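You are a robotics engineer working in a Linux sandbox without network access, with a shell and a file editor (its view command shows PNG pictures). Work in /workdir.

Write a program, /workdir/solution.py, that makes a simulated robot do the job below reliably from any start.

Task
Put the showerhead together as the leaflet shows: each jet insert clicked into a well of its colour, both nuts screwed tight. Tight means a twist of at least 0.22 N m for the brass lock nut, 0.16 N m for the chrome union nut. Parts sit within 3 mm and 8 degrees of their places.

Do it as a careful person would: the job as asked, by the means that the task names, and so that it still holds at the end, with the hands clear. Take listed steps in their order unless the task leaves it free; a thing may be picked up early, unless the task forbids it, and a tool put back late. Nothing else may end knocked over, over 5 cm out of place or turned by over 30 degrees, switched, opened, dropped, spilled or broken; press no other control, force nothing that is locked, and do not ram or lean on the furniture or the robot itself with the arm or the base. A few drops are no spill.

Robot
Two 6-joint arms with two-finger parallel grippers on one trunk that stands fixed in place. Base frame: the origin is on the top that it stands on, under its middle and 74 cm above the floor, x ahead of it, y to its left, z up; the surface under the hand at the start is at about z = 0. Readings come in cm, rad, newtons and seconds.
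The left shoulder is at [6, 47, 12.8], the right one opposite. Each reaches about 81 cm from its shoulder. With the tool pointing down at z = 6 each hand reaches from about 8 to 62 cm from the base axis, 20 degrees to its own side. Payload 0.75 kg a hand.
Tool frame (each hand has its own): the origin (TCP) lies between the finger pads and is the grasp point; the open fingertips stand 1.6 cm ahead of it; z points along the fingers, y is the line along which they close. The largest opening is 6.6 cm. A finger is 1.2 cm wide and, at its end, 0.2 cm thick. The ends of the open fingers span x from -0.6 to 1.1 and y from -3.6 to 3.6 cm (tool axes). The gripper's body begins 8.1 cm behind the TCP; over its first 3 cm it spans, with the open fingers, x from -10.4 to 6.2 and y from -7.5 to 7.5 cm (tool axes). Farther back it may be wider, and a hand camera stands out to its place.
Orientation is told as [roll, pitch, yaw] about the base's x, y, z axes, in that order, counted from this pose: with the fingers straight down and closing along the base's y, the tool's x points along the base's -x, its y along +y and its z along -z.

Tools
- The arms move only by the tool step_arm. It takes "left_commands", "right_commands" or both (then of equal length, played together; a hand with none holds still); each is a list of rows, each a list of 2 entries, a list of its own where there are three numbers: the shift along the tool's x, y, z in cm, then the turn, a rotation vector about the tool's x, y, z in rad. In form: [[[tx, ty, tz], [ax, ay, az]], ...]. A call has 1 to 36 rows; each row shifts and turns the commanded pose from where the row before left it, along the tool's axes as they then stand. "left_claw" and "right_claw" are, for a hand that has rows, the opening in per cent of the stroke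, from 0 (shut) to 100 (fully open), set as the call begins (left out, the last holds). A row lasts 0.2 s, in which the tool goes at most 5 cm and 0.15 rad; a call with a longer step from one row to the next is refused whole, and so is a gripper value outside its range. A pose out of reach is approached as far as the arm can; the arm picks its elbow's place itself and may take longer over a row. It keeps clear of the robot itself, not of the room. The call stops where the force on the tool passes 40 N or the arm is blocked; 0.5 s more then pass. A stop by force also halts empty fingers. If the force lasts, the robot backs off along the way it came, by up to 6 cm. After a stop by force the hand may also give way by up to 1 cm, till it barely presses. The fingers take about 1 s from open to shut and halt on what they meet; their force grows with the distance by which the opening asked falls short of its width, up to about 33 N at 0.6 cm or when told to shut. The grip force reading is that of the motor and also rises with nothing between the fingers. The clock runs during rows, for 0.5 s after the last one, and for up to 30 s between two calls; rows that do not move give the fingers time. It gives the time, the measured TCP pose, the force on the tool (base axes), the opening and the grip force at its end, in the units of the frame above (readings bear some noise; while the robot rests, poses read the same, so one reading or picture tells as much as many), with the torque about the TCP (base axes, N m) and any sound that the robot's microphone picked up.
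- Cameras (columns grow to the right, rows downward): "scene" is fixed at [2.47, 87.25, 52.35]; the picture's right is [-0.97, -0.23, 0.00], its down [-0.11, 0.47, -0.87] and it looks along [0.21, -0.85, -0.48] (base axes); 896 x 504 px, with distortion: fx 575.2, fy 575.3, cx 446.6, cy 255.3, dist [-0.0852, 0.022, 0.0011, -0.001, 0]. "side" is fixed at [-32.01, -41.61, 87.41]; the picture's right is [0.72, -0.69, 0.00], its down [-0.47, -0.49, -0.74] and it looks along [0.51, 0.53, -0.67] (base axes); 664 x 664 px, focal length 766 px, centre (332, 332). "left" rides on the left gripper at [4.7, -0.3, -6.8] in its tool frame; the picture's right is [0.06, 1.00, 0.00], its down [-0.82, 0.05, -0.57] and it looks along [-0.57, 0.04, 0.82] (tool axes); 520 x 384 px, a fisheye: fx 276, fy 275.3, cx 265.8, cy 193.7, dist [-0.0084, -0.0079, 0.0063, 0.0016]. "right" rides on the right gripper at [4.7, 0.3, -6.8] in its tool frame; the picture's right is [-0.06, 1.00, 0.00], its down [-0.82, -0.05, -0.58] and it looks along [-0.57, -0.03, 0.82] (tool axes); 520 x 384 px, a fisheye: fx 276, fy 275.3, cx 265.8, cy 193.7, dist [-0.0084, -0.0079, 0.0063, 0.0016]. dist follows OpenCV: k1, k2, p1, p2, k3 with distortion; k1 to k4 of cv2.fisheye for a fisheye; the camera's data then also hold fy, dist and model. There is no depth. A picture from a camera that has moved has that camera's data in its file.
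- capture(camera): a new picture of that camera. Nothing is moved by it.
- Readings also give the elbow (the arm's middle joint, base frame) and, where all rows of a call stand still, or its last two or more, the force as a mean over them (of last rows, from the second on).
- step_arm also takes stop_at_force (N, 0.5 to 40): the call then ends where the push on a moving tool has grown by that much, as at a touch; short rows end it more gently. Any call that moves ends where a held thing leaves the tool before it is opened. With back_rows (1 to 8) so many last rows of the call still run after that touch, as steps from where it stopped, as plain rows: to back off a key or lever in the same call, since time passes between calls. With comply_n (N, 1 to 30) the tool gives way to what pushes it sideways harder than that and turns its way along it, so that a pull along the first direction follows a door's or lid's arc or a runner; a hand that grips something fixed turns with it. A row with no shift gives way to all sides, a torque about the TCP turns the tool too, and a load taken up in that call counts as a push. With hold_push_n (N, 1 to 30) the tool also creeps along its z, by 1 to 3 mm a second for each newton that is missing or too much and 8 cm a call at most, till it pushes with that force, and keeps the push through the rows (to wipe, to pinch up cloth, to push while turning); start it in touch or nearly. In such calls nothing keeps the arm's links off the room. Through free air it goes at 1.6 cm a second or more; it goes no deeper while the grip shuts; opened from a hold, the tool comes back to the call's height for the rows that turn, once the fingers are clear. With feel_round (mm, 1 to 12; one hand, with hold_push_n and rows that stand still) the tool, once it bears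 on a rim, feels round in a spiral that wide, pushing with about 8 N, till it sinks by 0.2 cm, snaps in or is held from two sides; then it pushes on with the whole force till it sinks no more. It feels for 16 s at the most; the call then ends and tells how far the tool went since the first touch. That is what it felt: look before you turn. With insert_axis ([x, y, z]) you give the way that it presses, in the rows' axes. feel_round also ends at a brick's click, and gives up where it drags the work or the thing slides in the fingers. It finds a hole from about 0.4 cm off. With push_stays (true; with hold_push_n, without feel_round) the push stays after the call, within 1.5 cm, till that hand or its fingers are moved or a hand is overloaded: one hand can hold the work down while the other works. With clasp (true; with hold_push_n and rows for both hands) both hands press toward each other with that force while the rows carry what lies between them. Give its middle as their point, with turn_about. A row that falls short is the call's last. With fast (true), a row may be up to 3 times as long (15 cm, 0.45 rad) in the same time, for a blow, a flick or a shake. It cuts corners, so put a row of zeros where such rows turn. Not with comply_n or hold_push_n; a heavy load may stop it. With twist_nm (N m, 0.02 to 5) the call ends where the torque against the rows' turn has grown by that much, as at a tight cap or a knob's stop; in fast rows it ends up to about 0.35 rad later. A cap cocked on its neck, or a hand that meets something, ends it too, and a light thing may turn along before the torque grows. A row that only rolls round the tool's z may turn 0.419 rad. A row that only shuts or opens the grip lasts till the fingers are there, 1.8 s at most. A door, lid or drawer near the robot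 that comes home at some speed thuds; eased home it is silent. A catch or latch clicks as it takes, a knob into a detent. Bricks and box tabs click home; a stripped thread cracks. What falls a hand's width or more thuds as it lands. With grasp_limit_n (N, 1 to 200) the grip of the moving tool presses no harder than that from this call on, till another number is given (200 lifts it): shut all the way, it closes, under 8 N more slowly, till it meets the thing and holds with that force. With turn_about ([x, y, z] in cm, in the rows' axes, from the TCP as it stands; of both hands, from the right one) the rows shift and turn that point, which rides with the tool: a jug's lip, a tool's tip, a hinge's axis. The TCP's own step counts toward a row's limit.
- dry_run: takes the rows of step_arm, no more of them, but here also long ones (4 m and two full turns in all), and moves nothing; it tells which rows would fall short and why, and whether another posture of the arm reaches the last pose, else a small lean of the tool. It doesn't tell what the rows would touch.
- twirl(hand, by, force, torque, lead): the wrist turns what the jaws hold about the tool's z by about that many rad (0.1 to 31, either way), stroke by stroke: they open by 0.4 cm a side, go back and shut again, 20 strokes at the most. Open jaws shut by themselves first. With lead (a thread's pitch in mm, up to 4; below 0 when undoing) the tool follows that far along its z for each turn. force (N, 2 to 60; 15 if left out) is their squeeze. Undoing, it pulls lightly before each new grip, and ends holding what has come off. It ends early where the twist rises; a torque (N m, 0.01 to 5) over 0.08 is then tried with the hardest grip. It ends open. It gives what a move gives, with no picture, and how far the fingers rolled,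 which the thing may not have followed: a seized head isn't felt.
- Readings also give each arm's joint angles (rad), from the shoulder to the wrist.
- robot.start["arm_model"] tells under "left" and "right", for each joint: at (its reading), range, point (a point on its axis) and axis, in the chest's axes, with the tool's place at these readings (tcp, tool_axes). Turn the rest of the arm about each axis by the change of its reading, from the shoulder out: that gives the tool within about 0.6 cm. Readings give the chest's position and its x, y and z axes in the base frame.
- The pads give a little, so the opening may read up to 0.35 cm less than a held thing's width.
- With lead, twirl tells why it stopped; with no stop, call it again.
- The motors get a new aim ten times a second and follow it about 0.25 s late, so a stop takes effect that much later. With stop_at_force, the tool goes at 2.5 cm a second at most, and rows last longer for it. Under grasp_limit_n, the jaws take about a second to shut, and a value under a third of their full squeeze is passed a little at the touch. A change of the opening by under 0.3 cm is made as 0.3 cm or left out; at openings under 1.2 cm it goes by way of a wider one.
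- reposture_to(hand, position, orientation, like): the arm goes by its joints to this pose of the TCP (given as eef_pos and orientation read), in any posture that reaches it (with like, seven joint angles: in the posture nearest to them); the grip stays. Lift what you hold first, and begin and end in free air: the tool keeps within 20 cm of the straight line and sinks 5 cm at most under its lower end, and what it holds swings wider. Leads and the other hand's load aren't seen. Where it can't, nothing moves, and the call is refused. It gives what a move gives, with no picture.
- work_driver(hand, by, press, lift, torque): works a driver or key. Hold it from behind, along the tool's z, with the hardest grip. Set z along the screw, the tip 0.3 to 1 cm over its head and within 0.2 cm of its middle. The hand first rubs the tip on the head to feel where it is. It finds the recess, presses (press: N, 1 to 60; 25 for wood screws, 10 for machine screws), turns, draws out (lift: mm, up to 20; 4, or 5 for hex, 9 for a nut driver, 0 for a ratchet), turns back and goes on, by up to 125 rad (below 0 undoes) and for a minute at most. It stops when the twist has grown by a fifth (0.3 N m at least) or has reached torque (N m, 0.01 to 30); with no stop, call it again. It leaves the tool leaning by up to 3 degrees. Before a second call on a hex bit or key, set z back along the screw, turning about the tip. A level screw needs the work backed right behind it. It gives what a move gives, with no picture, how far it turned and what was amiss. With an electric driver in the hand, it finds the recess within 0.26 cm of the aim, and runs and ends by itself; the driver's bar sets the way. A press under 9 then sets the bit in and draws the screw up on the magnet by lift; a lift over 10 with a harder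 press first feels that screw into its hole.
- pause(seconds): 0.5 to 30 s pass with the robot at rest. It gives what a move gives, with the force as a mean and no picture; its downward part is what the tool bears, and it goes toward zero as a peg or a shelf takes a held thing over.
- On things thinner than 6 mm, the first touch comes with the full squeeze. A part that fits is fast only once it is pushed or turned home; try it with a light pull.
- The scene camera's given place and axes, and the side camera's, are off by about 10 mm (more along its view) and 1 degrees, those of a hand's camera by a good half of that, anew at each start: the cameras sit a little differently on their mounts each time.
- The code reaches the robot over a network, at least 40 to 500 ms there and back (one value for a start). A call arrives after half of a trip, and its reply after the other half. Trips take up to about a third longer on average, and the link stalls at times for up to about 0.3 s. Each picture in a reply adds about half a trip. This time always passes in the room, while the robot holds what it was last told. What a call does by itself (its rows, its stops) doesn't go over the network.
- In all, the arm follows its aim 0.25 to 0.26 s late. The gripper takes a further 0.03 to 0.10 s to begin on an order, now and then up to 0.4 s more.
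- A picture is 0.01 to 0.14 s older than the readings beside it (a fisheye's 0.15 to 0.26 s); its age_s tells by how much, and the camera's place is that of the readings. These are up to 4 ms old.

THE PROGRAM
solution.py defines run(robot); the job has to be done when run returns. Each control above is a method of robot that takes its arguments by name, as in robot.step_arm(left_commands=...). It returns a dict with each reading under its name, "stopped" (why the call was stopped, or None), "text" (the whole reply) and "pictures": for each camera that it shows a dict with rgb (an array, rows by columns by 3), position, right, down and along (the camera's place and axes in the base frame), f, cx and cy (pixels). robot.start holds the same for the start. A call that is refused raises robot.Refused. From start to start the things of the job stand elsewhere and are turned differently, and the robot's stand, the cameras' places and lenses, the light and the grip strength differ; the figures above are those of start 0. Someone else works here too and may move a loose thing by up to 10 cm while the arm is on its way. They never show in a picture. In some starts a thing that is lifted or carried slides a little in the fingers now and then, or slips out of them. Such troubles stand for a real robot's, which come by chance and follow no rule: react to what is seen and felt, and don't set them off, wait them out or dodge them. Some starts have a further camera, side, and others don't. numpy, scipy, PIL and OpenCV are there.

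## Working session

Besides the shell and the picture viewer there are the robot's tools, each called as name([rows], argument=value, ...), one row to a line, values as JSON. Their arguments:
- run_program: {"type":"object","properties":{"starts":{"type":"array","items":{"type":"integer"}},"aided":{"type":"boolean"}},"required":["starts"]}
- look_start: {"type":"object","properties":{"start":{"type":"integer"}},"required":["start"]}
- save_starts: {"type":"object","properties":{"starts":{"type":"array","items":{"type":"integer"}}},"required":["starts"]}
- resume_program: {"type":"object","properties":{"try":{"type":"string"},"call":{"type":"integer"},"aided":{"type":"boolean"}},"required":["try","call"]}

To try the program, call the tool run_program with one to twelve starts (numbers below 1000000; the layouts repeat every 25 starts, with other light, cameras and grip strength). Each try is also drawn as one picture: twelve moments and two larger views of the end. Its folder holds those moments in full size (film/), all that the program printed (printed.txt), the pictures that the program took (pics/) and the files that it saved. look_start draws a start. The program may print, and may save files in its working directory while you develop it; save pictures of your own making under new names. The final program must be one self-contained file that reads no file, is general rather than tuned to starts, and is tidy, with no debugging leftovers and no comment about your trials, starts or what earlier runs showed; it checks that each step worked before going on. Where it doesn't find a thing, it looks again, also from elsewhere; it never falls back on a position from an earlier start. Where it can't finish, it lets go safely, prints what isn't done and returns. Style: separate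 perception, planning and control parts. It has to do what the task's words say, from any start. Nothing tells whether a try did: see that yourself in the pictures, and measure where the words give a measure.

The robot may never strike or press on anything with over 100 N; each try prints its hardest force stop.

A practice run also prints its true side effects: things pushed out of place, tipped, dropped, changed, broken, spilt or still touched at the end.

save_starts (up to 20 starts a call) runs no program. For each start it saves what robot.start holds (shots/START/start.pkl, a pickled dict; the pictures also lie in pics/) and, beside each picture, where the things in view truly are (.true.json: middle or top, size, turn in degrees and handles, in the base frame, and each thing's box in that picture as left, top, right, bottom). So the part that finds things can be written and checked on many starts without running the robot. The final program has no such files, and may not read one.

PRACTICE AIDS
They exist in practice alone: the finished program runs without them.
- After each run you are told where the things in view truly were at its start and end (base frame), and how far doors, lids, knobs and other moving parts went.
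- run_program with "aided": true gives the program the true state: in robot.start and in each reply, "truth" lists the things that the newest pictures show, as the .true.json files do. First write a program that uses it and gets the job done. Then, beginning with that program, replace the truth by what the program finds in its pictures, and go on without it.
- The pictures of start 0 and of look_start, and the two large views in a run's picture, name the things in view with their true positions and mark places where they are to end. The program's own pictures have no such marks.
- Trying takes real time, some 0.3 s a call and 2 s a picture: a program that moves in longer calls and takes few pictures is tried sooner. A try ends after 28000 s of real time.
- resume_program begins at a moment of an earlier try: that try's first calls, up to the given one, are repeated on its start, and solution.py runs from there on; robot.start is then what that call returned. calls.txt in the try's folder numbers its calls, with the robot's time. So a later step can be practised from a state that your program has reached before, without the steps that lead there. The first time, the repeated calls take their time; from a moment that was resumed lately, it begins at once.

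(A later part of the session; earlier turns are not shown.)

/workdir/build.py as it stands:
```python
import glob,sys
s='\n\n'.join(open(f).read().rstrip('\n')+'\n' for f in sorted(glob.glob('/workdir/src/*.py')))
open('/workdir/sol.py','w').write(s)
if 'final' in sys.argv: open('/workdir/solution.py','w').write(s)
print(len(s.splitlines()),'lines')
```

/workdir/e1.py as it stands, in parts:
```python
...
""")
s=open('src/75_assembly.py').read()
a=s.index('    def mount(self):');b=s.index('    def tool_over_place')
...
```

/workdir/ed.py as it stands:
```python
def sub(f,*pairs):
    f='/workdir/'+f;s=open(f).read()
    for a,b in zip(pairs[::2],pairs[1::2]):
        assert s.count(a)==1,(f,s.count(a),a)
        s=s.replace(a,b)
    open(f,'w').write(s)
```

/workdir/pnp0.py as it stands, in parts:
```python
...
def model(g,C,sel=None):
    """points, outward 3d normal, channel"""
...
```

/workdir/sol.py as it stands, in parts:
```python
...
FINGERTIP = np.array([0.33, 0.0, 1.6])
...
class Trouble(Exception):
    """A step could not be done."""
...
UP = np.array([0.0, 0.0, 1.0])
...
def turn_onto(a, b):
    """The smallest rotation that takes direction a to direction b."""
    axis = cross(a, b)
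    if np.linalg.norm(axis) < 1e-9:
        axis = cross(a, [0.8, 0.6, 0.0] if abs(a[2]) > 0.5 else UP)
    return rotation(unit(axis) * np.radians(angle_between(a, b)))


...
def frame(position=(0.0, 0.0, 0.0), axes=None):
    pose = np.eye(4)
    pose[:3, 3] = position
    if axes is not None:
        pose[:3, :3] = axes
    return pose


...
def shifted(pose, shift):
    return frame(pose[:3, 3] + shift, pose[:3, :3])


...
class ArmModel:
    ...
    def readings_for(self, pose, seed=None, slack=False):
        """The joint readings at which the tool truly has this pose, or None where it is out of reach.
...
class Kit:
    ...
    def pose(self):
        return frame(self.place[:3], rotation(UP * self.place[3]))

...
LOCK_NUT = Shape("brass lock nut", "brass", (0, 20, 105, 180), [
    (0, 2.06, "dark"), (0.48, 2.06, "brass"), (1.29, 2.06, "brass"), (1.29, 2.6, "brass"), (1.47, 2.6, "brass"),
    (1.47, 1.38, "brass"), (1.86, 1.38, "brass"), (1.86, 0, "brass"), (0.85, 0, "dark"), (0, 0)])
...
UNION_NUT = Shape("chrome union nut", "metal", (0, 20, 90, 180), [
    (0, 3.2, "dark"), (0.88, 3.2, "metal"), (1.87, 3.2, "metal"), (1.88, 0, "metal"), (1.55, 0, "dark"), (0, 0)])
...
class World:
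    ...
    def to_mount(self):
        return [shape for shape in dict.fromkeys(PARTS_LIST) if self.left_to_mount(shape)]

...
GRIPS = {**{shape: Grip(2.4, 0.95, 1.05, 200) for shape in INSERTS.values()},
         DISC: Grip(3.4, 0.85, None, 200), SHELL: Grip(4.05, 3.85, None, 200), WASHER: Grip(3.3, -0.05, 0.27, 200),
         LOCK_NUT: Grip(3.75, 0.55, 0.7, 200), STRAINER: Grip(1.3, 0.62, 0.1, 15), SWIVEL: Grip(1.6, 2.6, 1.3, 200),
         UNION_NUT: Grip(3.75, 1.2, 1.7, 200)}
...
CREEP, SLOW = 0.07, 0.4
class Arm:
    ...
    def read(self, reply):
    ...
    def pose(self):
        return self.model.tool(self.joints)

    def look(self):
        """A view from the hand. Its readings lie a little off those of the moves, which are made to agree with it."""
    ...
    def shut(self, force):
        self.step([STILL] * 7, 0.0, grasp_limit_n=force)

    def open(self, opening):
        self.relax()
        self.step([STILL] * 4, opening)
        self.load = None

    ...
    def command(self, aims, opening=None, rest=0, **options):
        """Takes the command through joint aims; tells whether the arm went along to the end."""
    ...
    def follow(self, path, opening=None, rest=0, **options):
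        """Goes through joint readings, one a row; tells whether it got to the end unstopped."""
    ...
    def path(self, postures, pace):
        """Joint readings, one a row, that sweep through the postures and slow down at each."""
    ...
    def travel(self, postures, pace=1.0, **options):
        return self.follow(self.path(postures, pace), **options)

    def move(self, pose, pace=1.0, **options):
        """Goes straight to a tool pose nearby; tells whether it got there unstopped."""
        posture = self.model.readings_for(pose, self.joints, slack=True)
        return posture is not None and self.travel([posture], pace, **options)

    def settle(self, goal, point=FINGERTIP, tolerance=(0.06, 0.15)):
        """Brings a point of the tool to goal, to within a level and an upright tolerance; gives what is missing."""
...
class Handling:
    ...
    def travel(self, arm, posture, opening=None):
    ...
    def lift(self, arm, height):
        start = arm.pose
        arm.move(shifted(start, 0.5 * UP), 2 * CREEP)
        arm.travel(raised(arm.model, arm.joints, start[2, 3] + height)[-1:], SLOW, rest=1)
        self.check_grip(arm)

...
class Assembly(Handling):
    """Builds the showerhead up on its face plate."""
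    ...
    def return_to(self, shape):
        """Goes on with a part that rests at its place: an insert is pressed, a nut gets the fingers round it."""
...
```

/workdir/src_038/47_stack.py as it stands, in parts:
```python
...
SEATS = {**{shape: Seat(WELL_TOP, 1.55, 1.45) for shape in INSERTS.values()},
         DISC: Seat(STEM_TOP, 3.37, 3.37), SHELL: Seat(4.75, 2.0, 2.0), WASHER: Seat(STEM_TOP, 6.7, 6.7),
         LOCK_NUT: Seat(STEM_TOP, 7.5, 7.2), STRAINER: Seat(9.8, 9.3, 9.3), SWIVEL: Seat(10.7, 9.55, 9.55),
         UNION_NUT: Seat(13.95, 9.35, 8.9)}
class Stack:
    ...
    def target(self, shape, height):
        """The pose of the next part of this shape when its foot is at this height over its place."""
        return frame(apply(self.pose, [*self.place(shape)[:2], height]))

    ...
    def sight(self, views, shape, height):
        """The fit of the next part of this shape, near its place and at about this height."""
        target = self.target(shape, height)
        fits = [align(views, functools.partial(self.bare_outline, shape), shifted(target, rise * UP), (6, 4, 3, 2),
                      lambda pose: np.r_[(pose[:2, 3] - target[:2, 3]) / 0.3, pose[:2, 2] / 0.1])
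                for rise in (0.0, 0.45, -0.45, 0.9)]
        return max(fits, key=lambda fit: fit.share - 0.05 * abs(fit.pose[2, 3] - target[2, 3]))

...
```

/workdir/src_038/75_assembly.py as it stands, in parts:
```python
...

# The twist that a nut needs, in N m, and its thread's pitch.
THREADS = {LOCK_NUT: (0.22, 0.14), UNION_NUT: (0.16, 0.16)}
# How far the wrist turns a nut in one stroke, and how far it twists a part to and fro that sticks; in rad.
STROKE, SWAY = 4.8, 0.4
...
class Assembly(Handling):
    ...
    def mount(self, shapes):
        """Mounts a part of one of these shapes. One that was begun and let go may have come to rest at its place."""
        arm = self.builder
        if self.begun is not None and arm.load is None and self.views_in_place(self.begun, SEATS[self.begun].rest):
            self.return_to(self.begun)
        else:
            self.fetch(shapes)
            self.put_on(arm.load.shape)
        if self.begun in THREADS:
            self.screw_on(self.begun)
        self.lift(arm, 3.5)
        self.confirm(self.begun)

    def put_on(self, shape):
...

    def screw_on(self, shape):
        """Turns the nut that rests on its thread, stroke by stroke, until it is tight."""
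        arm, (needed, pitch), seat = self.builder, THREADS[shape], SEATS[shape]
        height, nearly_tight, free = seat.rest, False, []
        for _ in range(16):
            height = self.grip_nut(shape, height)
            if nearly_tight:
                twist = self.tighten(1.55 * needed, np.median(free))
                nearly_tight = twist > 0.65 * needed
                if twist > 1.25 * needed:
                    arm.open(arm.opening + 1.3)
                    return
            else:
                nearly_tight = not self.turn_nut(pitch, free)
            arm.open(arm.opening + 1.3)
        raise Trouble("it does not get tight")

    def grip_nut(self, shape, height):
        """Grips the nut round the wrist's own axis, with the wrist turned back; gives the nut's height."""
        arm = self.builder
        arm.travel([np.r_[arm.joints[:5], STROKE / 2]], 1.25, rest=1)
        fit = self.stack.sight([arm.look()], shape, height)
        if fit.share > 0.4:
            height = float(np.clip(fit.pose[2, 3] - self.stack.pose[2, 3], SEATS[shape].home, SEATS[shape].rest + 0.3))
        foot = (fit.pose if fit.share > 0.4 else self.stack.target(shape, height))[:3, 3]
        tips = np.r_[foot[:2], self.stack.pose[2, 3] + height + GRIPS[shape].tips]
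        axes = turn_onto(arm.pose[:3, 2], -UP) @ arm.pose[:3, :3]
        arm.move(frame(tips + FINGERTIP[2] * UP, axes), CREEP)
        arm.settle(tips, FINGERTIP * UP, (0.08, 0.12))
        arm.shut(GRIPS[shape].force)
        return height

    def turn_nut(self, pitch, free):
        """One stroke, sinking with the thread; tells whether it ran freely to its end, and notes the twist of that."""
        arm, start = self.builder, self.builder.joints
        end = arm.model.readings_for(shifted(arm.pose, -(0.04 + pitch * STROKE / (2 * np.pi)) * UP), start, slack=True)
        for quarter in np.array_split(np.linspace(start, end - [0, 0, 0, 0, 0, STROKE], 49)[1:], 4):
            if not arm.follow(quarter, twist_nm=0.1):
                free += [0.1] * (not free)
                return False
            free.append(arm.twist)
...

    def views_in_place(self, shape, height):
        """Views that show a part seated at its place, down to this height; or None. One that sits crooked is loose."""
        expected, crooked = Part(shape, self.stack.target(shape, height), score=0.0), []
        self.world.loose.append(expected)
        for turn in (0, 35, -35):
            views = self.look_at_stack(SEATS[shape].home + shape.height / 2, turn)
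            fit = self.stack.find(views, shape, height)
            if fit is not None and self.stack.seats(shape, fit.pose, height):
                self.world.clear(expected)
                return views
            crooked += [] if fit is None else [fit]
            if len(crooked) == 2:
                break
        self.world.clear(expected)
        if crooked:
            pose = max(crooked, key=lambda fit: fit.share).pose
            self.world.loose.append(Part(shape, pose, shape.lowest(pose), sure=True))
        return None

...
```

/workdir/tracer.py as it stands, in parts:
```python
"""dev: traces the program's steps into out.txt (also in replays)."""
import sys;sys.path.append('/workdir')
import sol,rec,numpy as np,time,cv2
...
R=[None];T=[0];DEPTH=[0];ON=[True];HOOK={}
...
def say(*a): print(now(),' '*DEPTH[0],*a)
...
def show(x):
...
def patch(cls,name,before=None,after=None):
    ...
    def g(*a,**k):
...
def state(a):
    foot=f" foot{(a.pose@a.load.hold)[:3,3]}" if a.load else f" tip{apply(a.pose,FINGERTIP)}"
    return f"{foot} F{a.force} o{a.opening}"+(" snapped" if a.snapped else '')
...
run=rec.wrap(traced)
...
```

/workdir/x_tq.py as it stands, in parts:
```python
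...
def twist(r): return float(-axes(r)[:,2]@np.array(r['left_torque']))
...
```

```bash
cd /workdir
cat ed.py; python3 - <<'E'
import sys; sys.path.insert(0,'/workdir')
from ed import sub
s=open('/workdir/src/75_assembly.py').read()
a=s.index('    def screw_on(self, shape):'); b=s.index('    def views_in_place(')
new='''    def screw_on(self, shape):
        """Turns the nut that rests on its thread, stroke by stroke, until it is tight; gives the twist of its free run."""
        arm, height, free = self.builder, SEATS[shape].rest, []
        for _ in range(14):
            height = self.grip_nut(shape, height)
            ran_freely = self.turn_nut(THREADS[shape].pitch, free)
            arm.open(arm.opening + 1.3)
            if not ran_freely and self.tighten(shape, height, np.median(free)):
                return np.median(free)
        raise Trouble("it does not get tight")

    def retighten_lock_nut(self, free):
        """Tightens the lock nut again, under the union nut, since it eases while the parts above it are mounted."""
        start = self.builder.pose[2, 3]
        tight = self.tighten(LOCK_NUT, SEATS[UNION_NUT].home, free)
        self.lift(self.builder, start - self.builder.pose[2, 3])
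        if not tight:
            raise Trouble("the lock nut under it is not tight")

    def grip_nut(self, shape, height):
        """Grips a nut round the wrist's own axis, with the wrist turned back.

        It goes by the uppermost nut, which is looked for at this height; gives the height at which that is seen.
        """
        arm, upper = self.builder, self.begun
        arm.travel([np.r_[arm.joints[:5], STROKE / 2]], 1.25, rest=1)
        fit = self.stack.sight([arm.look()], upper, height)
        if fit.share > 0.4:
            height = float(np.clip(fit.pose[2, 3] - self.stack.pose[2, 3], SEATS[upper].home, SEATS[upper].rest + 0.3))
        foot = (fit.pose if fit.share > 0.4 else self.stack.target(upper, height))[:3, 3]
        level = height if shape is upper else SEATS[shape].home
        tips = np.r_[foot[:2], self.stack.pose[2, 3] + level + GRIPS[shape].tips]
        axes = turn_onto(arm.pose[:3, 2], -UP) @ arm.pose[:3, :3]
        arm.move(frame(tips + FINGERTIP[2] * UP, axes), CREEP)
        arm.settle(tips, FINGERTIP * UP, (0.08, 0.12))
        arm.shut(GRIPS[shape].force)
        return height

    def turn_nut(self, pitch, free):
        """One stroke, sinking with the thread; tells whether it ran freely to its end, and notes the twist of that."""
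        arm, start = self.builder, self.builder.joints
        end = arm.model.readings_for(shifted(arm.pose, -(0.04 + pitch * STROKE / (2 * np.pi)) * UP), start, slack=True)
        for quarter in np.array_split(np.linspace(start, end - [0, 0, 0, 0, 0, STROKE], 49)[1:], 4):
            if not arm.follow(quarter, twist_nm=0.1):
                free += [0.1] * (not free)
                return False
            free.append(arm.twist)
        return True

    def tighten(self, shape, height, free):
        """Twists a nut against its seat, with a new grip where the fingers slip; tells whether it got tight."""
        arm, thread, most = self.builder, THREADS[shape], 0.0
        for _ in range(3):
            height = self.grip_nut(shape, height)
            most = max(most, self.twist_on(thread, free))
            arm.open(arm.opening + 1.3)
            if not 0.65 * thread.needed < most < 0.92 * thread.goal:
                break
        return most > 1.25 * thread.needed

    def twist_on(self, thread, free):
        """Turns on in small steps until the twist beyond that of a free run reaches its goal; gives the most it did.

        Readings are noisy, so it goes by the mean of two in a row.
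        """
        arm, most, twists = self.builder, 0.0, [0.0]
        for step in range(36):
            arm.command([arm.aim - [0, 0, 0, 0, 0, 0.035]])
            twists.append(arm.twist - free)
            most = max(most, np.mean(twists[-2:]))
            if most >= thread.goal or (step > 14 and most < 0.62 * thread.needed):
                break
        return most

'''
open('/workdir/src/75_assembly.py','w').write(s[:a]+new+s[b:])
sub('src/75_assembly.py','''# The twist that a nut needs, in N m, and its thread's pitch.
THREADS = {LOCK_NUT: (0.22, 0.14), UNION_NUT: (0.16, 0.16)}
''','''# The twist that a nut needs and the twist aimed at, in N m, and its thread's pitch. The aim leaves room for drag
# that the wrist feels but that does not hold the nut, of which the lock nut has much.
Thread = namedtuple("Thread", "needed goal pitch")
THREADS = {LOCK_NUT: Thread(0.22, 0.5, 0.14), UNION_NUT: Thread(0.16, 0.3, 0.16)}
''','''        if self.begun in THREADS:
            self.screw_on(self.begun)
''','''        if self.begun in THREADS:
            free = self.screw_on(self.begun)
            if self.begun is UNION_NUT:
                self.retighten_lock_nut(free)
''')
E
python3 build.py; awk 'length>120{print FILENAME": "FNR}' src/*.py; grep -n "def raised" -A16 src/50_space.py; sed -n 40,94p src/47_stack.py; cat tracer.py devsol.py
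```

```text
def sub(f,*pairs):
    f='/workdir/'+f;s=open(f).read()
    for a,b in zip(pairs[::2],pairs[1::2]):
        assert s.count(a)==1,(f,s.count(a),a)
        s=s.replace(a,b)
    open(f,'w').write(s)
2379 lines
src/75_assembly.py: 140
61:def raised(model, joints, height):
62-    """Joint readings that lead from these up to a height: straight up as far as the arm can, then inwards."""
63-    pose = model.tool(joints)
64-    rises = np.arange(height - pose[2, 3], 0.3, -0.7)
65-    ladder = [joints, first(model.readings_for(shifted(pose, rise * UP), joints) for rise in rises)]
66-    if len(rises) and model.readings_for(shifted(pose, rises[0] * UP), joints) is None:
67-        ladder.append(within_reach(model, shifted(pose, rises[0] * UP)))
68-    return [rung for rung in ladder if rung is not None]
69-
70-
71-def sweep(model, start, goal):
72-    """Joint readings after start up to goal, on a way that swings round the shoulder and turns as the joints would."""
73-    a, b = (model.tool(joints)[:3, 3] - model.shoulder for joints in (start, goal))
74-    count = int(max(np.linalg.norm(b - a) / 2.0, np.abs(goal - start).max() / 0.15)) + 1
75-    way = []
76-    for share in np.arange(1, count) / count:
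77-        joints = start + share * (goal - start)
        sunk = 0.7 if shape in (*INSERTS.values(), SWIVEL) else -1.0
        bare = np.hypot(x, y) < 0.8 if shape is STRAINER else z > sunk
        return Outline(*(column[bare] for column in outline))

    def outline(self, view, pose):
        """What shows best where the plate is: its wells and inserts, later its stem's top, last the lock nut."""
        shapes = [shape for shape, _ in self.parts]
        guides = [LOCK_NUT] if LOCK_NUT in shapes else [] if DISC in shapes else INSERTS.values()
        outlines = [self.bare_outline(shape, view, pose @ frame(at)) for shape, at in self.parts if shape in guides]
        if LOCK_NUT not in shapes:
            outlines.append(self.kit.wells_outline(view, pose, self.empty_wells))
        return joined(outlines)

    def measure(self, views):
        """Takes up where the views show the plate; tells whether they do show it."""
        def doubts(pose):
            return difference(pose, self.kit.pose) / [0.5, 0.5, 0.05, 0.002, 0.002, 0.05]

        fit = max((align(views, self.outline, guess, (8, 5, 3, 2), doubts) for guess in (self.pose, self.kit.pose)),
                  key=lambda fit: fit.share)
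        if fit.share > 0.45:
            self.pose = fit.pose
        return fit.share > 0.45

    def sight(self, views, shape, height):
        """The fit of the next part of this shape, near its place and at about this height."""
        target = self.target(shape, height)
        fits = [align(views, functools.partial(self.bare_outline, shape), shifted(target, rise * UP), (6, 4, 3, 2),
                      lambda pose: np.r_[(pose[:2, 3] - target[:2, 3]) / 0.3, pose[:2, 2] / 0.1])
                for rise in (0.0, 0.45, -0.45, 0.9)]
        return max(fits, key=lambda fit: fit.share - 0.05 * abs(fit.pose[2, 3] - target[2, 3]))

    def seats(self, shape, pose, height):
        """Whether the next part of this shape has gone onto its place down to this height, when it has this pose."""
        x, y, z = apply(inverse(self.target(shape, 0.0)), pose[:3, 3])
        return np.hypot(x, y) < 0.5 and SEATS[shape].home - 0.3 < z < height + 0.3 and tilt_of(pose) < 7.0

    def find(self, views, shape, height):
        """The fit of the next part of this shape, seated down to this height or else astray; or None."""
        fit, insert = self.sight(views, shape, SEATS[shape].home), shape in INSERTS.values()
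        if fit.share > (0.4 if insert or shape is SHELL else 0.52) and self.seats(shape, fit.pose, height):
            return fit
        fit = self.sight_astray(views, shape)
        return fit if fit.share > (0.55 if insert else 0.42) else None

    def sight_astray(self, views, shape):
        """The fit of the next part of this shape where it may sit crooked or too high over its place."""
        seat, fits = SEATS[shape], []
        leans = [np.zeros(3)] + [tilt * heading(k * np.pi / 3) for tilt in (0.35, 0.75) for k in range(6)]
        for lean, height in itertools.product(leans, (seat.rest + 0.3, seat.entry - 0.5, seat.entry)):
            middle = shape.middle(self.target(shape, height)) + 0.45 * cross(lean, UP)
            guess = frame(middle - rotation(lean) @ UP * shape.height / 2, rotation(lean))
            fits.append(align(views, shape.outline, guess, (8, 5, 3, 2),
                              lambda pose: (shape.middle(pose) - middle) / 0.5))
        return max(fits, key=lambda fit: fit.share)
"""dev: traces the program's steps into out.txt (also in replays)."""
import sys;sys.path.append('/workdir')
import sol,rec,numpy as np,time,cv2
from sol import *
np.set_printoptions(precision=2,suppress=True,linewidth=200)
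R=[None];T=[0];DEPTH=[0];ON=[True];HOOK={}
def now():
    r=R[0];T[0]=getattr(r,'last',r.start).get('time_s',T[0]);return f"[{r.n} t{T[0]:.0f}]"
def say(*a): print(now(),' '*DEPTH[0],*a)
def truth(shape,mid):
    T=[t for t in (R[0].truth or []) if t['name']==shape.name]
    if not T: return ''
    t=min(T,key=lambda t:np.linalg.norm(np.array(t['centre'])-mid));return f"err{mid-np.array(t['centre'])} T{t['tilt']}"
def show(x):
    if isinstance(x,Part): m=x.shape.middle(x.pose);return f"<{x.shape.name} {m} t{tilt_of(x.pose):.0f} h{np.degrees(bearing(x.pose[:3,2])):.0f} s{x.score:.2f} d{x.distance:.0f} {truth(x.shape,m)}>"
    if isinstance(x,Grasp): return f"<grasp c{x.cost:.1f} {'L' if x.model.shoulder[1]>0 else 'R'} slant{np.degrees(slant_of(x.hold)):.0f} tilt{angle_between(x.tool[:3,2],-UP):.0f} yaw{np.degrees(bearing(-x.tool[:3,0])):.0f}>"
    if isinstance(x,Shape): return x.name
    if isinstance(x,Arm): return x.side
    if isinstance(x,Fit): return f"<fit {x.pose[:3,3]} t{tilt_of(x.pose):.1f} share{x.share:.2f}>"
    if isinstance(x,(list,tuple)): return '('+', '.join(map(show,x[:7]))+')'
    if isinstance(x,np.ndarray) and x.shape==(4,4): return f"P{x[:3,3]}"
    if isinstance(x,View): return 'view'
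    if isinstance(x,float): return f'{x:.2f}'
    return str(x)
def patch(cls,name,before=None,after=None):
    raw=cls.__dict__[name] if isinstance(cls,type) else getattr(cls,name);static=isinstance(raw,staticmethod);f=raw.__func__ if static else raw
    def g(*a,**k):
        if before: say(name,before(*a,**k))
        DEPTH[0]+=bool(before)
        try: r=f(*a,**k)
        except Trouble as e:
            if before or after: say(name,'TROUBLE',e)
            raise
        finally: DEPTH[0]-=bool(before)
        if after:
            t=after(r,*a,**k)
            if t is not None: say(name,'->',t)
        if name in HOOK: HOOK[name](r,*a,**k)
        return r
    setattr(cls,name,staticmethod(g) if static else g)
def state(a):
    foot=f" foot{(a.pose@a.load.hold)[:3,3]}" if a.load else f" tip{apply(a.pose,FINGERTIP)}"
    return f"{foot} F{a.force} o{a.opening}"+(" snapped" if a.snapped else '')
def odd(r,a,*x,**k):
    t=[l for l in r['text'].split('\n') if not l.startswith(('left_','right_','chest','time_s','left joints','right joints'))]
    return ' | '.join(t)[:200]+state(a) if t else None
patch(Arm,'step',after=odd)
patch(Arm,"lower",after=lambda r,a,*x,**k:f"{r}{state(a)}")
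patch(Arm,'push',after=lambda r,a,f:f"{f}{state(a)}")
patch(Arm,'shut',after=lambda r,a,f:state(a))
patch(Arm,"settle",after=lambda r,a,*x,**k:f"{r}" if np.abs(r).max()>.12 else None)
patch(Calibration,'add_kit',after=lambda r,c,v:None if r else 'MISSED')
patch(Calibration,'add_fingers',after=lambda r,c,v:None if r else 'MISSED')
CAL=[None];_s=Calibration.solve
def solve(c): _s(c);CAL[0]=c
Calibration.solve=solve
patch(Handling,'calibrate',after=lambda r,h:f"{h.world.kit.place}")
patch(sol,'next_look',after=lambda r,w,*a:f"{show(r)} missing {len(w.missing())}")
patch(Assembly,'prepare',after=lambda r,h:'\n'+'\n'.join('      '+show(p) for p in h.world.loose if p.score<.7 or tilt_of(p.pose)>3)+f" n={len(h.world.loose)} missing {show(h.world.missing())}")
patch(Handling,'take',before=lambda h,a,p,g:show(p)+show(g))
patch(World,'inspect',after=lambda r,*a:show(r))
def held(r,v,sh,h):
    m=sh.middle(v.tool@r[0]);return f"{h[:3,3]} sl{np.degrees(slant_of(h)):.1f} => {r[0][:3,3]} sl{np.degrees(slant_of(r[0])):.1f} share{r[1]:.2f} {truth(sh,m)}"
patch(sol,'fit_held',after=held)
patch(Handling,'put_down',before=lambda h,a:state(a))
patch(Handling,'put_on_peg',before=lambda h,a:state(a))
patch(Handling,'look_closely',before=lambda h,p:show(p))
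patch(Assembly,'return_to',before=lambda h,s:show(s))
patch(Assembly,'press_with_fingertips',before=lambda h,s,y:show(s))
patch(Stack,'find',after=lambda r,s,v,sh,h:None if r is not None and s.seats(sh,r.pose,h) else 'NOT SEATED '+show(r))
patch(Assembly,'put_on',before=lambda h,s:show(h.builder.load.shape)+' '+show(h.stack.target(h.builder.load.shape,SEATS[h.builder.load.shape].rest)))
patch(Stack,'measure',after=lambda r,s,v:f"{r} {s.pose[:3,3]} yaw{np.degrees(bearing(s.pose[:3,0])):.1f}")
patch(Stack,'sight',after=lambda r,s,v,sh,h:show(r)+' '+truth(sh,sh.middle(r.pose)))
patch(Assembly,'turn_nut',after=lambda r,h,p,f:f"{r} {np.array(f[-4:])}{state(h.builder)} j6 {h.builder.joints[5]:.2f}")
patch(Assembly,'tighten',after=lambda r,h,g,f:f"free {f:.2f} goal {g:.2f} got {r:.2f}{state(h.builder)} j6 {h.builder.joints[5]:.2f}")
def traced(robot):
    open('sol.py','w').write(open(sol.__file__).read());open('tracer.py','w').write(open(__file__).read());R[0]=robot;sol.run(robot)
run=rec.wrap(traced)
def replay(d,stop=None):
    R[0]=rec.Replay('/workdir/runs/'+d,stop)
    try: sol.run(R[0])
    except rec.End as e: print(e)
import sys; sys.path.insert(0,'/workdir'); sys.dont_write_bytecode=True
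from tracer import run
```

```bash
cd /workdir && python3 - <<'E'
import sys; sys.path.insert(0,'/workdir')
from ed import sub
sub('src/75_assembly.py','"""Turns the nut that rests on its thread, stroke by stroke, until it is tight; gives the twist of its free run."""','"""Turns the nut that rests on its thread, stroke by stroke, until it is tight; gives its free run\'s twist."""')
sub('tracer.py',"""patch(Assembly,'tighten',after=lambda r,h,g,f:f"free {f:.2f} goal {g:.2f} got {r:.2f}{state(h.builder)} j6 {h.builder.joints[5]:.2f}")""",
"""patch(Assembly,'twist_on',after=lambda r,h,g,f:f"free {f:.2f} goal {g.goal:.2f} got {r:.2f}{state(h.builder)} j6 {h.builder.joints[5]:.2f}")
patch(Assembly,'tighten',before=lambda h,s,z,f:show(s),after=lambda r,*a:r)""")
E
python3 build.py; awk 'length>120{print FILENAME": "FNR}' src/*.py; cat rec.py; cat > x_nuts.py <<'E'
"""dev: traced run that logs the nuts' true angles, and undoes both nuts at the end to measure their hold."""
import sys;sys.path.append('/workdir')
import pickle,tracer,rec,sol,numpy as np
from tracer import R,HOOK,say
from sol import *
LOG=[]
def angles():
    t=R[0].capture(camera='left')['truth']
    return [next((x['yaw'] for x in t if x['name']==n),np.nan) for n in ('chrome union nut','brass lock nut','face plate')]
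def note(*a):
    LOG.append(a);pickle.dump(LOG,open('nuts.pkl','wb'))
def after_twist(r,h,g,f):
    a=angles();note('twist',g.needed,r,f,a);say('ANGLES',a)
HOOK['twist_on']=after_twist
def undo(h,shape,n):
    arm=h.builder
    h.grip_nut(shape,SEATS[UNION_NUT].home);arm.open(arm.opening+1.3)
    arm.travel([np.r_[arm.joints[:5],0.5]],1.25,rest=1)
    free=[]
    for k in range(6):
        arm.command([arm.aim+[0,0,0,0,0,0.035]]);free.append(arm.twist)
    arm.shut(200);out=[]
    for k in range(n):
        arm.command([arm.aim+[0,0,0,0,0,0.035]])
        out.append([np.mean(free[2:])-arm.twist]+angles())
        if k>12 and np.mean([o[0] for o in out[-7:]])<0.06: break
    arm.open(arm.opening+1.3);note('undo',shape.name,np.array(out))
_finish=Assembly.finish
def finish(h):
    _finish(h)
    if h.world.to_mount(): return
    say('TRUTH',[(t['name'].split()[-1],t['centre']) for t in R[0].capture(camera='scene')['truth']])
    h.begun=UNION_NUT;h.return_to(UNION_NUT);note('end',angles())
    undo(h,UNION_NUT,40);undo(h,LOCK_NUT,50);h.lift(h.builder,6)
Assembly.finish=finish
run=tracer.run
E
cat > solution.py <<'E'
import sys; sys.path.insert(0,'/workdir'); sys.dont_write_bytecode=True
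from x_nuts import run
E
timeout 60 python3 -c "import solution"; df -h /workdir | tail -1
```

```text
2379 lines
"""dev: records every call and reply; Replay feeds them back offline."""
import pickle,time,sys,traceback,cv2,numpy as np
def pack(r):
    r=dict(r)
    if r.get('pictures'):
        r['pictures']={k:{**p,'rgb':cv2.imencode('.png',np.ascontiguousarray(p['rgb']),[cv2.IMWRITE_PNG_COMPRESSION,1])[1]} for k,p in r['pictures'].items()}
    return r
def unpack(r):
    r=dict(r)
    if r.get('pictures'): r['pictures']={k:{**p,'rgb':cv2.imdecode(p['rgb'],1)} for k,p in r['pictures'].items()}
    return r
class Rec:
    def __init__(s,robot):
        s._r=robot;s.start=robot.start;s.Refused=robot.Refused;s._f=open('rec.pkl','wb');s.n=0;s.last=robot.start;s.truth=robot.start.get('truth')
        pickle.dump(('start',{},pack(robot.start)),s._f)
    def __getattr__(s,name):
        def call(**kw):
            try: r=getattr(s._r,name)(**kw)
            except s.Refused as e:
                pickle.dump((name,kw,{'refused':str(e)}),s._f);s._f.flush();raise
            s.n+=1;s.last=r;s.truth=r.get('truth',s.truth)
            pickle.dump((name,kw,pack(r)),s._f);s._f.flush();return r
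        return call
def load(d):
    out=[]
    with open(d+'/rec.pkl','rb') as f:
        while True:
            try: out.append(pickle.load(f))
            except Exception: return out
class End(BaseException): pass
class Replay:
    class Refused(Exception): pass
    def __init__(s,d,stop=None): s.L=load(d);s.start=s.last=unpack(s.L[0][2]);s.n=0;s.stop=stop;s.truth=s.start.get('truth')
    def __getattr__(s,name):
        def call(**kw):
            s.n+=1
            if s.n>=len(s.L) or (s.stop and s.n>s.stop): raise End('end')
            n,k,r=s.L[s.n]
            if n!=name: raise End(f'diverged at {s.n}: {n} recorded, {name} asked')
            if 'refused' in r: raise s.Refused(r['refused'])
            s.last=r;s.truth=r.get('truth',s.truth);return unpack(r)
        return call
def wrap(fn):
    def run(robot):
        so=sys.stdout;sys.stdout=open('out.txt','w',buffering=1);t=time.time();c=time.process_time()
        try: fn(Rec(robot))
        except Exception: traceback.print_exc(file=sys.stdout);print(traceback.format_exc()[-300:],file=so)
        print('real',round(time.time()-t),'cpu',round(time.process_time()-c));sys.stdout.close();sys.stdout=so
    return run
/dev/vda        252G  4.8G   77G   6% /
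```

run_program(starts=[324,325,326,327,328,329,330,331], aided=true)

```text
start 324: the program ran to its end; ended at 2803 s after 1432 calls; force stops 0; side effects: none; picture: runs/050_start324/film.png
truly, at the start (base frame, cm): spreader disc middle [40.4, 35.5, 1.8], turned 72.0 degrees; back shell middle [39.2, -11.5, 3.3], turned -90.0 degrees; rubber washer middle [41.5, 22.5, 2.1], turned -90.0 degrees; red strainer middle [25.7, 35.8, 1.6], turned -143.0 degrees; brass swivel middle [21.2, 30.7, 3.1], turned -123.0 degrees; orange jet insert middle [20.1, -2.5, 1.9], turned 165.0 degrees; green jet insert middle [28.0, -2.5, 1.9], turned -90.0 degrees; orange jet insert middle [8.5, -0.8, 1.0], turned -2.0 degrees; green jet insert middle [20.9, -19.6, 1.9], turned -21.0 degrees; orange jet insert middle [29.0, -15.9, 1.9], turned -134.0 degrees; green jet insert middle [27.4, -8.7, 1.9], turned 133.0 degrees; brass lock nut middle [28.4, 24.6, 2.2], turned 132.0 degrees; chrome union nut middle [23.4, 45.1, 1.6], turned -104.0 degrees; face plate middle [33.1, 10.0, 4.6], turned -90.0 degrees; blue work board middle [33.0, 10.0, 1.1], turned -90.0 degrees; orange t-shirt middle [35.6, 61.8, 3.2], its own corners (two of the hem, then the upper outer ends) [[36.0, 53.9, 0.1], [35.2, 61.1, 0.1], [45.4, 66.7, 0.1], [27.9, 56.3, 0.1]], the middle of its top edge [37.9, 70.2, 0.5], 20% lying open
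truly, at the end (base frame, cm): spreader disc middle [33.5, 8.8, 4.7], turned -48.0 degrees; back shell middle [33.5, 8.8, 4.8], turned 179.0 degrees; rubber washer middle [33.7, 8.9, 7.4], turned 166.0 degrees; red strainer middle [33.9, 8.9, 10.4], turned 101.0 degrees; brass swivel middle [34.0, 9.0, 12.2], turned 141.0 degrees; orange jet insert middle [37.3, 7.0, 2.6], turned 36.0 degrees; green jet insert middle [33.8, 4.5, 2.9], turned -108.0 degrees; orange jet insert middle [29.9, 6.3, 3.1], turned -88.0 degrees; green jet insert middle [29.5, 10.6, 3.1], turned -146.0 degrees; orange jet insert middle [32.9, 13.0, 2.8], turned -132.0 degrees; green jet insert middle [36.9, 11.3, 2.6], turned 68.0 degrees; brass lock nut middle [33.8, 8.9, 9.0], turned 19.0 degrees; chrome union nut middle [33.9, 9.0, 10.9], turned 69.0 degrees; orange t-shirt middle [35.6, 61.8, 3.2], its own corners (two of the hem, then the upper outer ends) [[36.0, 53.9, 0.1], [35.2, 61.1, 0.1], [45.4, 66.7, 0.1], [27.9, 56.3, 0.1]], the middle of its top edge [37.9, 70.2, 0.5], 20% lying open; blue work board middle [33.1, 10.0, 1.1], turned -90.0 degrees; face plate middle [33.4, 9.9, 5.1], turned -175.0 degrees

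start 325: the program ran to its end; ended at 1673 s after 970 calls; force stops 0; side effects: none; picture: runs/050_start325/film.png
truly, at the start (base frame, cm): spreader disc middle [34.0, 32.5, 1.8], turned -90.0 degrees; back shell middle [34.2, -11.5, 3.3], turned -90.0 degrees; rubber washer middle [36.5, 22.5, 2.1], turned -90.0 degrees; red strainer middle [16.5, 28.4, 1.6], turned 33.0 degrees; brass swivel middle [16.9, 23.8, 3.1], turned 108.0 degrees; orange jet insert middle [7.9, 1.3, 1.0], turned 72.0 degrees; green jet insert middle [17.1, 16.2, 1.9], turned -18.0 degrees; orange jet insert middle [16.2, -8.7, 1.9], turned -176.0 degrees; green jet insert middle [21.9, -19.2, 1.9], turned -28.0 degrees; orange jet insert middle [19.0, -14.8, 1.9], turned -90.0 degrees; green jet insert middle [15.8, 10.8, 1.9], turned -116.0 degrees; brass lock nut middle [19.5, 35.9, 2.2], turned -145.0 degrees; chrome union nut middle [30.5, 44.8, 1.6], turned 92.0 degrees; orange t-shirt middle [30.6, 61.8, 3.2], its own corners (two of the hem, then the upper outer ends) [[31.0, 53.9, 0.1], [30.2, 61.1, 0.1], [40.4, 66.7, 0.1], [22.9, 56.3, 0.1]], the middle of its top edge [32.9, 70.2, 0.5], 20% lying open; face plate middle [28.1, 10.0, 4.6], turned -90.0 degrees; blue work board middle [28.0, 10.0, 1.1], turned -90.0 degrees
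truly, at the end (base frame, cm): spreader disc middle [29.2, 10.3, 4.2], turned -161.0 degrees; back shell middle [29.2, 10.2, 4.4], turned -43.0 degrees; rubber washer middle [29.2, 10.2, 6.9], turned -103.0 degrees; red strainer middle [29.2, 10.2, 10.0], turned 36.0 degrees; brass swivel middle [29.2, 10.2, 11.8], turned 112.0 degrees; orange jet insert middle [31.5, 6.6, 2.4], turned 108.0 degrees; green jet insert middle [26.9, 13.9, 2.4], turned -23.0 degrees; orange jet insert middle [31.2, 14.0, 2.4], turned 142.0 degrees; green jet insert middle [27.2, 6.4, 2.4], turned -58.0 degrees; orange jet insert middle [24.9, 10.1, 2.4], turned -4.0 degrees; green jet insert middle [33.5, 10.4, 2.4], turned -39.0 degrees; brass lock nut middle [29.2, 10.2, 8.5], turned -170.0 degrees; chrome union nut middle [29.2, 10.2, 10.5], turned 142.0 degrees; face plate middle [28.1, 10.2, 4.6], turned -88.0 degrees; blue work board middle [28.0, 10.0, 1.1], turned -90.0 degrees; showerhead leaflet middle [54.7, 12.5, 13.3], turned -94.0 degrees

start 326: the program ran to its end; ended at 2216 s after 1197 calls; force stops 0; side effects: none; picture: runs/050_start326/film.png
truly, at the start (base frame, cm): spreader disc middle [38.6, 39.5, 1.8], turned -59.0 degrees; back shell middle [39.2, -11.5, 3.3], turned -90.0 degrees; rubber washer middle [41.5, 22.5, 2.1], turned -90.0 degrees; red strainer middle [7.7, 23.9, 0.7], turned -35.0 degrees; brass swivel middle [28.8, 46.7, 1.1], turned 8.0 degrees; orange jet insert middle [14.1, 2.9, 1.0], turned 118.0 degrees; green jet insert middle [28.0, -2.5, 1.9], turned -90.0 degrees; orange jet insert middle [18.4, -1.9, 1.4], turned -167.0 degrees; green jet insert middle [21.6, -19.2, 1.9], turned -70.0 degrees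; orange jet insert middle [20.8, 14.4, 1.9], turned -24.0 degrees; green jet insert middle [20.7, 9.6, 1.9], turned 164.0 degrees; brass lock nut middle [26.3, 35.9, 2.2], turned 174.0 degrees; chrome union nut middle [23.4, 23.5, 2.5], turned -178.0 degrees; orange t-shirt middle [35.6, 61.8, 3.2], its own corners (two of the hem, then the upper outer ends) [[36.0, 53.9, 0.1], [35.2, 61.1, 0.1], [45.4, 66.7, 0.1], [27.9, 56.3, 0.1]], the middle of its top edge [37.9, 70.2, 0.5], 20% lying open; face plate middle [33.1, 10.0, 4.6], turned -90.0 degrees; blue work board middle [33.0, 10.0, 1.1], turned -90.0 degrees
truly, at the end (base frame, cm): spreader disc middle [34.1, 10.5, 4.2], turned -97.0 degrees; back shell middle [34.1, 10.4, 4.4], turned -48.0 degrees; rubber washer middle [34.2, 10.4, 6.9], turned -137.0 degrees; red strainer middle [34.1, 10.4, 10.0], turned -11.0 degrees; brass swivel middle [34.1, 10.4, 11.8], turned -64.0 degrees; orange jet insert middle [29.8, 10.3, 2.4], turned -162.0 degrees; green jet insert middle [38.4, 10.6, 2.4], turned -22.0 degrees; orange jet insert middle [36.4, 6.8, 2.4], turned 146.0 degrees; green jet insert middle [32.1, 6.6, 2.4], turned -108.0 degrees; orange jet insert middle [36.1, 14.2, 2.4], turned -76.0 degrees; green jet insert middle [31.8, 14.1, 2.4], turned 174.0 degrees; brass lock nut middle [34.1, 10.4, 8.5], turned 143.0 degrees; chrome union nut middle [34.1, 10.4, 10.5], turned -126.0 degrees; face plate middle [33.0, 10.4, 4.6], turned -88.0 degrees; blue work board middle [32.9, 10.2, 1.1], turned -90.0 degrees; showerhead leaflet middle [60.8, 4.0, 13.3], turned -92.0 degrees

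start 327: the program ran to its end; ended at 1975 s after 946 calls; force stops 0; side effects: none; picture: runs/050_start327/film.png
truly, at the start (base frame, cm): spreader disc middle [39.0, 32.5, 1.8], turned -90.0 degrees; back shell middle [39.2, -11.5, 3.3], turned -90.0 degrees; rubber washer middle [41.5, 22.5, 2.1], turned -90.0 degrees; red strainer middle [15.4, 22.7, 0.7], turned -1.0 degrees; brass swivel middle [27.5, 30.8, 3.1], turned -2.0 degrees; orange jet insert middle [18.5, 1.1, 1.4], turned 86.0 degrees; green jet insert middle [23.0, -19.3, 1.9], turned 143.0 degrees; orange jet insert middle [17.8, 6.3, 1.2], turned -90.0 degrees; green jet insert middle [20.3, 16.3, 1.9], turned -31.0 degrees; orange jet insert middle [31.0, -22.1, 1.4], turned -151.0 degrees; green jet insert middle [28.8, -2.9, 1.9], turned 134.0 degrees; brass lock nut middle [29.2, 22.8, 2.2], turned 117.0 degrees; chrome union nut middle [22.1, 39.5, 2.5], turned -134.0 degrees; face plate middle [33.1, 10.0, 4.6], turned -90.0 degrees; blue work board middle [33.0, 10.0, 1.1], turned -90.0 degrees; showerhead leaflet middle [60.8, 16.5, 13.3], turned -89.0 degrees
truly, at the end (base frame, cm): spreader disc middle [34.3, 10.1, 4.2], turned -118.0 degrees; back shell middle [34.2, 10.1, 4.4], turned -48.0 degrees; rubber washer middle [34.3, 10.1, 7.0], turned -106.0 degrees; red strainer middle [34.3, 10.2, 10.0], turned 44.0 degrees; brass swivel middle [34.3, 10.2, 11.8], turned 12.0 degrees; orange jet insert middle [36.3, 13.9, 2.4], turned -45.0 degrees; green jet insert middle [32.2, 6.4, 2.4], turned 105.0 degrees; orange jet insert middle [36.5, 6.5, 2.4], turned 177.0 degrees; green jet insert middle [32.0, 13.8, 2.4], turned -25.0 degrees; orange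 jet insert middle [30.0, 10.0, 2.4], turned -96.0 degrees; green jet insert middle [38.6, 10.3, 2.4], turned -160.0 degrees; brass lock nut middle [34.3, 10.1, 8.5], turned 133.0 degrees; chrome union nut middle [34.3, 10.1, 10.5], turned -155.0 degrees; face plate middle [33.2, 10.1, 4.6], turned -88.0 degrees; blue work board middle [33.0, 10.0, 1.1], turned -90.0 degrees; showerhead leaflet middle [60.8, 16.5, 13.3], turned -89.0 degrees

start 328: the program ran to its end; ended at 1875 s after 982 calls; force stops 0; side effects: none; picture: runs/050_start328/film.png
truly, at the start (base frame, cm): spreader disc middle [37.1, 32.8, 1.8], turned 3.0 degrees; back shell middle [41.4, -10.5, 3.3], turned -91.0 degrees; rubber washer middle [41.5, 22.5, 2.1], turned -90.0 degrees; red strainer middle [20.3, 39.3, 1.6], turned -47.0 degrees; brass swivel middle [16.2, 25.7, 2.2], turned 143.0 degrees; orange jet insert middle [13.0, -4.1, 1.0], turned 107.0 degrees; green jet insert middle [28.1, -6.4, 1.9], turned -67.0 degrees; orange jet insert middle [16.8, 5.6, 1.2], turned -87.0 degrees; green jet insert middle [16.8, -18.8, 1.2], turned -87.0 degrees; orange jet insert middle [30.7, -22.1, 1.4], turned 173.0 degrees; green jet insert middle [27.7, -17.1, 1.9], turned 76.0 degrees; brass lock nut middle [24.7, 26.1, 2.2], turned 13.0 degrees; chrome union nut middle [26.5, 33.0, 2.5], turned -116.0 degrees; face plate middle [33.1, 10.0, 4.6], turned -90.0 degrees; blue work board middle [33.0, 10.0, 1.1], turned -90.0 degrees; showerhead leaflet middle [60.7, 6.2, 13.3], turned -91.0 degrees
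truly, at the end (base frame, cm): spreader disc middle [34.0, 10.0, 4.2], turned -23.0 degrees; back shell middle [34.1, 10.0, 4.4], turned -50.0 degrees; rubber washer middle [34.0, 10.0, 7.0], turned -106.0 degrees; red strainer middle [34.1, 10.0, 10.0], turned 6.0 degrees; brass swivel middle [34.0, 10.0, 11.8], turned -173.0 degrees; orange jet insert middle [36.2, 13.7, 2.4], turned 70.0 degrees; green jet insert middle [38.4, 10.0, 2.4], turned 77.0 degrees; orange jet insert middle [36.2, 6.3, 2.4], turned -139.0 degrees; orange jet insert middle [29.8, 9.9, 2.4], turned -141.0 degrees; green jet insert middle [31.9, 13.7, 2.4], turned 105.0 degrees; brass lock nut middle [34.1, 10.0, 8.5], turned -27.0 degrees; chrome union nut middle [34.1, 10.0, 10.5], turned -91.0 degrees; face plate middle [33.0, 10.0, 4.6], turned -89.0 degrees; blue work board middle [33.0, 10.0, 1.1], turned -90.0 degrees; showerhead leaflet middle [60.7, 6.2, 13.3], turned -91.0 degrees

start 329: the program ran to its end; ended at 1697 s after 994 calls; force stops 0; side effects: none; picture: runs/050_start329/film.png
truly, at the start (base frame, cm): spreader disc middle [39.4, 38.2, 1.8], turned -112.0 degrees; back shell middle [39.2, -11.5, 3.3], turned -90.0 degrees; rubber washer middle [41.5, 22.5, 2.1], turned -90.0 degrees; red strainer middle [26.4, 29.5, 1.6], turned -112.0 degrees; brass swivel middle [13.3, 35.8, 1.1], turned -82.0 degrees; orange jet insert middle [8.0, 4.8, 1.0], turned -172.0 degrees; green jet insert middle [30.9, -22.2, 1.3], turned -115.0 degrees; orange jet insert middle [18.3, -9.2, 1.3], turned 147.0 degrees; green jet insert middle [28.4, -12.0, 1.9], turned 89.0 degrees; orange jet insert middle [27.0, -4.3, 1.9], turned -114.0 degrees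; green jet insert middle [25.3, -15.8, 1.9], turned -90.0 degrees; brass lock nut middle [20.0, 29.7, 2.2], turned -130.0 degrees; chrome union nut middle [12.7, 26.3, 1.6], turned -107.0 degrees; face plate middle [33.1, 10.0, 4.6], turned -90.0 degrees; blue work board middle [33.0, 10.0, 1.1], turned -90.0 degrees; showerhead leaflet middle [61.7, 4.1, 13.3], turned -91.0 degrees
truly, at the end (base frame, cm): spreader disc middle [34.2, 10.1, 4.2], turned -149.0 degrees; back shell middle [34.1, 10.1, 4.4], turned -48.0 degrees; rubber washer middle [34.2, 10.1, 7.0], turned -105.0 degrees; red strainer middle [34.2, 10.2, 10.0], turned -92.0 degrees; brass swivel middle [34.2, 10.2, 11.8], turned -83.0 degrees; orange jet insert middle [36.4, 6.4, 2.4], turned 148.0 degrees; orange jet insert middle [29.8, 10.0, 2.4], turned 166.0 degrees; green jet insert middle [38.4, 10.2, 2.4], turned -171.0 degrees; orange jet insert middle [36.2, 13.9, 2.4], turned -174.0 degrees; green jet insert middle [31.9, 13.8, 2.4], turned -64.0 degrees; brass lock nut middle [34.1, 10.1, 8.5], turned -110.0 degrees; chrome union nut middle [34.1, 10.1, 10.5], turned -79.0 degrees; face plate middle [33.0, 10.1, 4.6], turned -89.0 degrees; blue work board middle [33.0, 10.0, 1.1], turned -90.0 degrees; showerhead leaflet middle [61.7, 4.1, 13.3], turned -91.0 degrees

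start 330: the program ran to its end; ended at 1701 s after 993 calls; force stops 0; side effects: none; picture: runs/050_start330/film.png
truly, at the start (base frame, cm): spreader disc middle [37.9, 36.8, 1.8], turned 120.0 degrees; back shell middle [39.2, -11.5, 3.3], turned -90.0 degrees; rubber washer middle [41.5, 22.5, 2.1], turned -90.0 degrees; red strainer middle [22.0, 28.6, 1.6], turned -79.0 degrees; brass swivel middle [30.0, 20.0, 3.1], turned -149.0 degrees; orange jet insert middle [15.6, -0.7, 1.0], turned 148.0 degrees; green jet insert middle [27.7, -0.7, 1.9], turned -78.0 degrees; orange jet insert middle [25.6, -12.7, 1.9], turned -6.0 degrees; green jet insert middle [22.9, -18.7, 1.9], turned -79.0 degrees; orange jet insert middle [29.0, -7.3, 1.9], turned 97.0 degrees; green jet insert middle [27.9, -20.6, 1.9], turned -126.0 degrees; brass lock nut middle [12.4, 23.1, 1.3], turned 118.0 degrees; chrome union nut middle [22.5, 48.4, 1.6], turned 131.0 degrees; orange t-shirt middle [35.6, 61.8, 3.2], its own corners (two of the hem, then the upper outer ends) [[36.0, 53.9, 0.1], [35.2, 61.1, 0.1], [45.4, 66.7, 0.1], [27.9, 56.3, 0.1]], the middle of its top edge [37.9, 70.2, 0.5], 20% lying open; showerhead leaflet middle [58.7, 19.8, 13.3], turned -89.0 degrees; face plate middle [33.1, 10.0, 4.6], turned -90.0 degrees
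truly, at the end (base frame, cm): spreader disc middle [34.2, 10.0, 4.2], turned 84.0 degrees; back shell middle [34.1, 9.9, 4.4], turned -50.0 degrees; rubber washer middle [34.2, 10.0, 7.0], turned -107.0 degrees; red strainer middle [34.2, 10.0, 10.0], turned -25.0 degrees; brass swivel middle [34.2, 10.0, 11.8], turned -95.0 degrees; orange jet insert middle [36.3, 13.7, 2.4], turned 109.0 degrees; green jet insert middle [38.5, 10.0, 2.4], turned -12.0 degrees; orange jet insert middle [29.9, 9.9, 2.4], turned 75.0 degrees; green jet insert middle [32.0, 13.7, 2.4], turned -68.0 degrees; orange jet insert middle [36.4, 6.3, 2.4], turned 163.0 degrees; green jet insert middle [32.1, 6.2, 2.4], turned -154.0 degrees; brass lock nut middle [34.2, 10.0, 8.5], turned -170.0 degrees; chrome union nut middle [34.2, 10.0, 10.5], turned -138.0 degrees; face plate middle [33.1, 10.0, 4.6], turned -89.0 degrees; blue work board middle [33.0, 10.0, 1.1], turned -90.0 degrees; showerhead leaflet middle [58.7, 19.8, 13.3], turned -89.0 degrees

start 331: the program ran to its end; ended at 1721 s after 1002 calls; force stops 0; side effects: none; picture: runs/050_start331/film.png
truly, at the start (base frame, cm): spreader disc middle [39.0, 32.5, 1.8], turned -90.0 degrees; back shell middle [39.2, -11.5, 3.3], turned -90.0 degrees; rubber washer middle [41.5, 22.5, 2.1], turned -90.0 degrees; red strainer middle [30.0, 32.8, 1.6], turned -104.0 degrees; brass swivel middle [34.6, 47.1, 1.1], turned 1.0 degrees; orange jet insert middle [21.4, -7.6, 1.9], turned -141.0 degrees; green jet insert middle [24.6, -14.1, 1.9], turned 48.0 degrees; orange jet insert middle [11.1, 7.5, 1.0], turned 7.0 degrees; green jet insert middle [27.9, -1.0, 1.9], turned -64.0 degrees;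 orange jet insert middle [20.0, -14.9, 1.9], turned -69.0 degrees; green jet insert middle [21.4, 14.6, 1.9], turned 4.0 degrees; brass lock nut middle [4.1, 21.3, 1.3], turned -132.0 degrees; chrome union nut middle [22.5, 38.4, 2.5], turned 104.0 degrees; face plate middle [33.1, 10.0, 4.6], turned -90.0 degrees; blue work board middle [33.0, 10.0, 1.1], turned -90.0 degrees; showerhead leaflet middle [58.7, 12.6, 13.3], turned -90.0 degrees
truly, at the end (base frame, cm): spreader disc middle [34.4, 10.1, 4.2], turned -119.0 degrees; back shell middle [34.4, 10.1, 4.4], turned -48.0 degrees; rubber washer middle [34.4, 10.1, 7.0], turned -105.0 degrees; red strainer middle [34.4, 10.1, 10.0], turned -98.0 degrees; brass swivel middle [34.4, 10.2, 11.8], turned 24.0 degrees; orange jet insert middle [30.1, 10.0, 2.4], turned -64.0 degrees; green jet insert middle [32.3, 6.3, 2.4], turned 9.0 degrees; orange jet insert middle [36.4, 13.9, 2.4], turned -14.0 degrees; green jet insert middle [38.7, 10.2, 2.4], turned 4.0 degrees; orange jet insert middle [36.6, 6.4, 2.4], turned 159.0 degrees; green jet insert middle [32.1, 13.8, 2.4], turned 11.0 degrees; brass lock nut middle [34.4, 10.1, 8.5], turned -70.0 degrees; chrome union nut middle [34.4, 10.1, 10.5], turned 151.0 degrees; face plate middle [33.3, 10.1, 4.6], turned -89.0 degrees; blue work board middle [33.1, 10.0, 1.1], turned -90.0 degrees; showerhead leaflet middle [58.7, 12.6, 13.3], turned -90.0 degrees
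```

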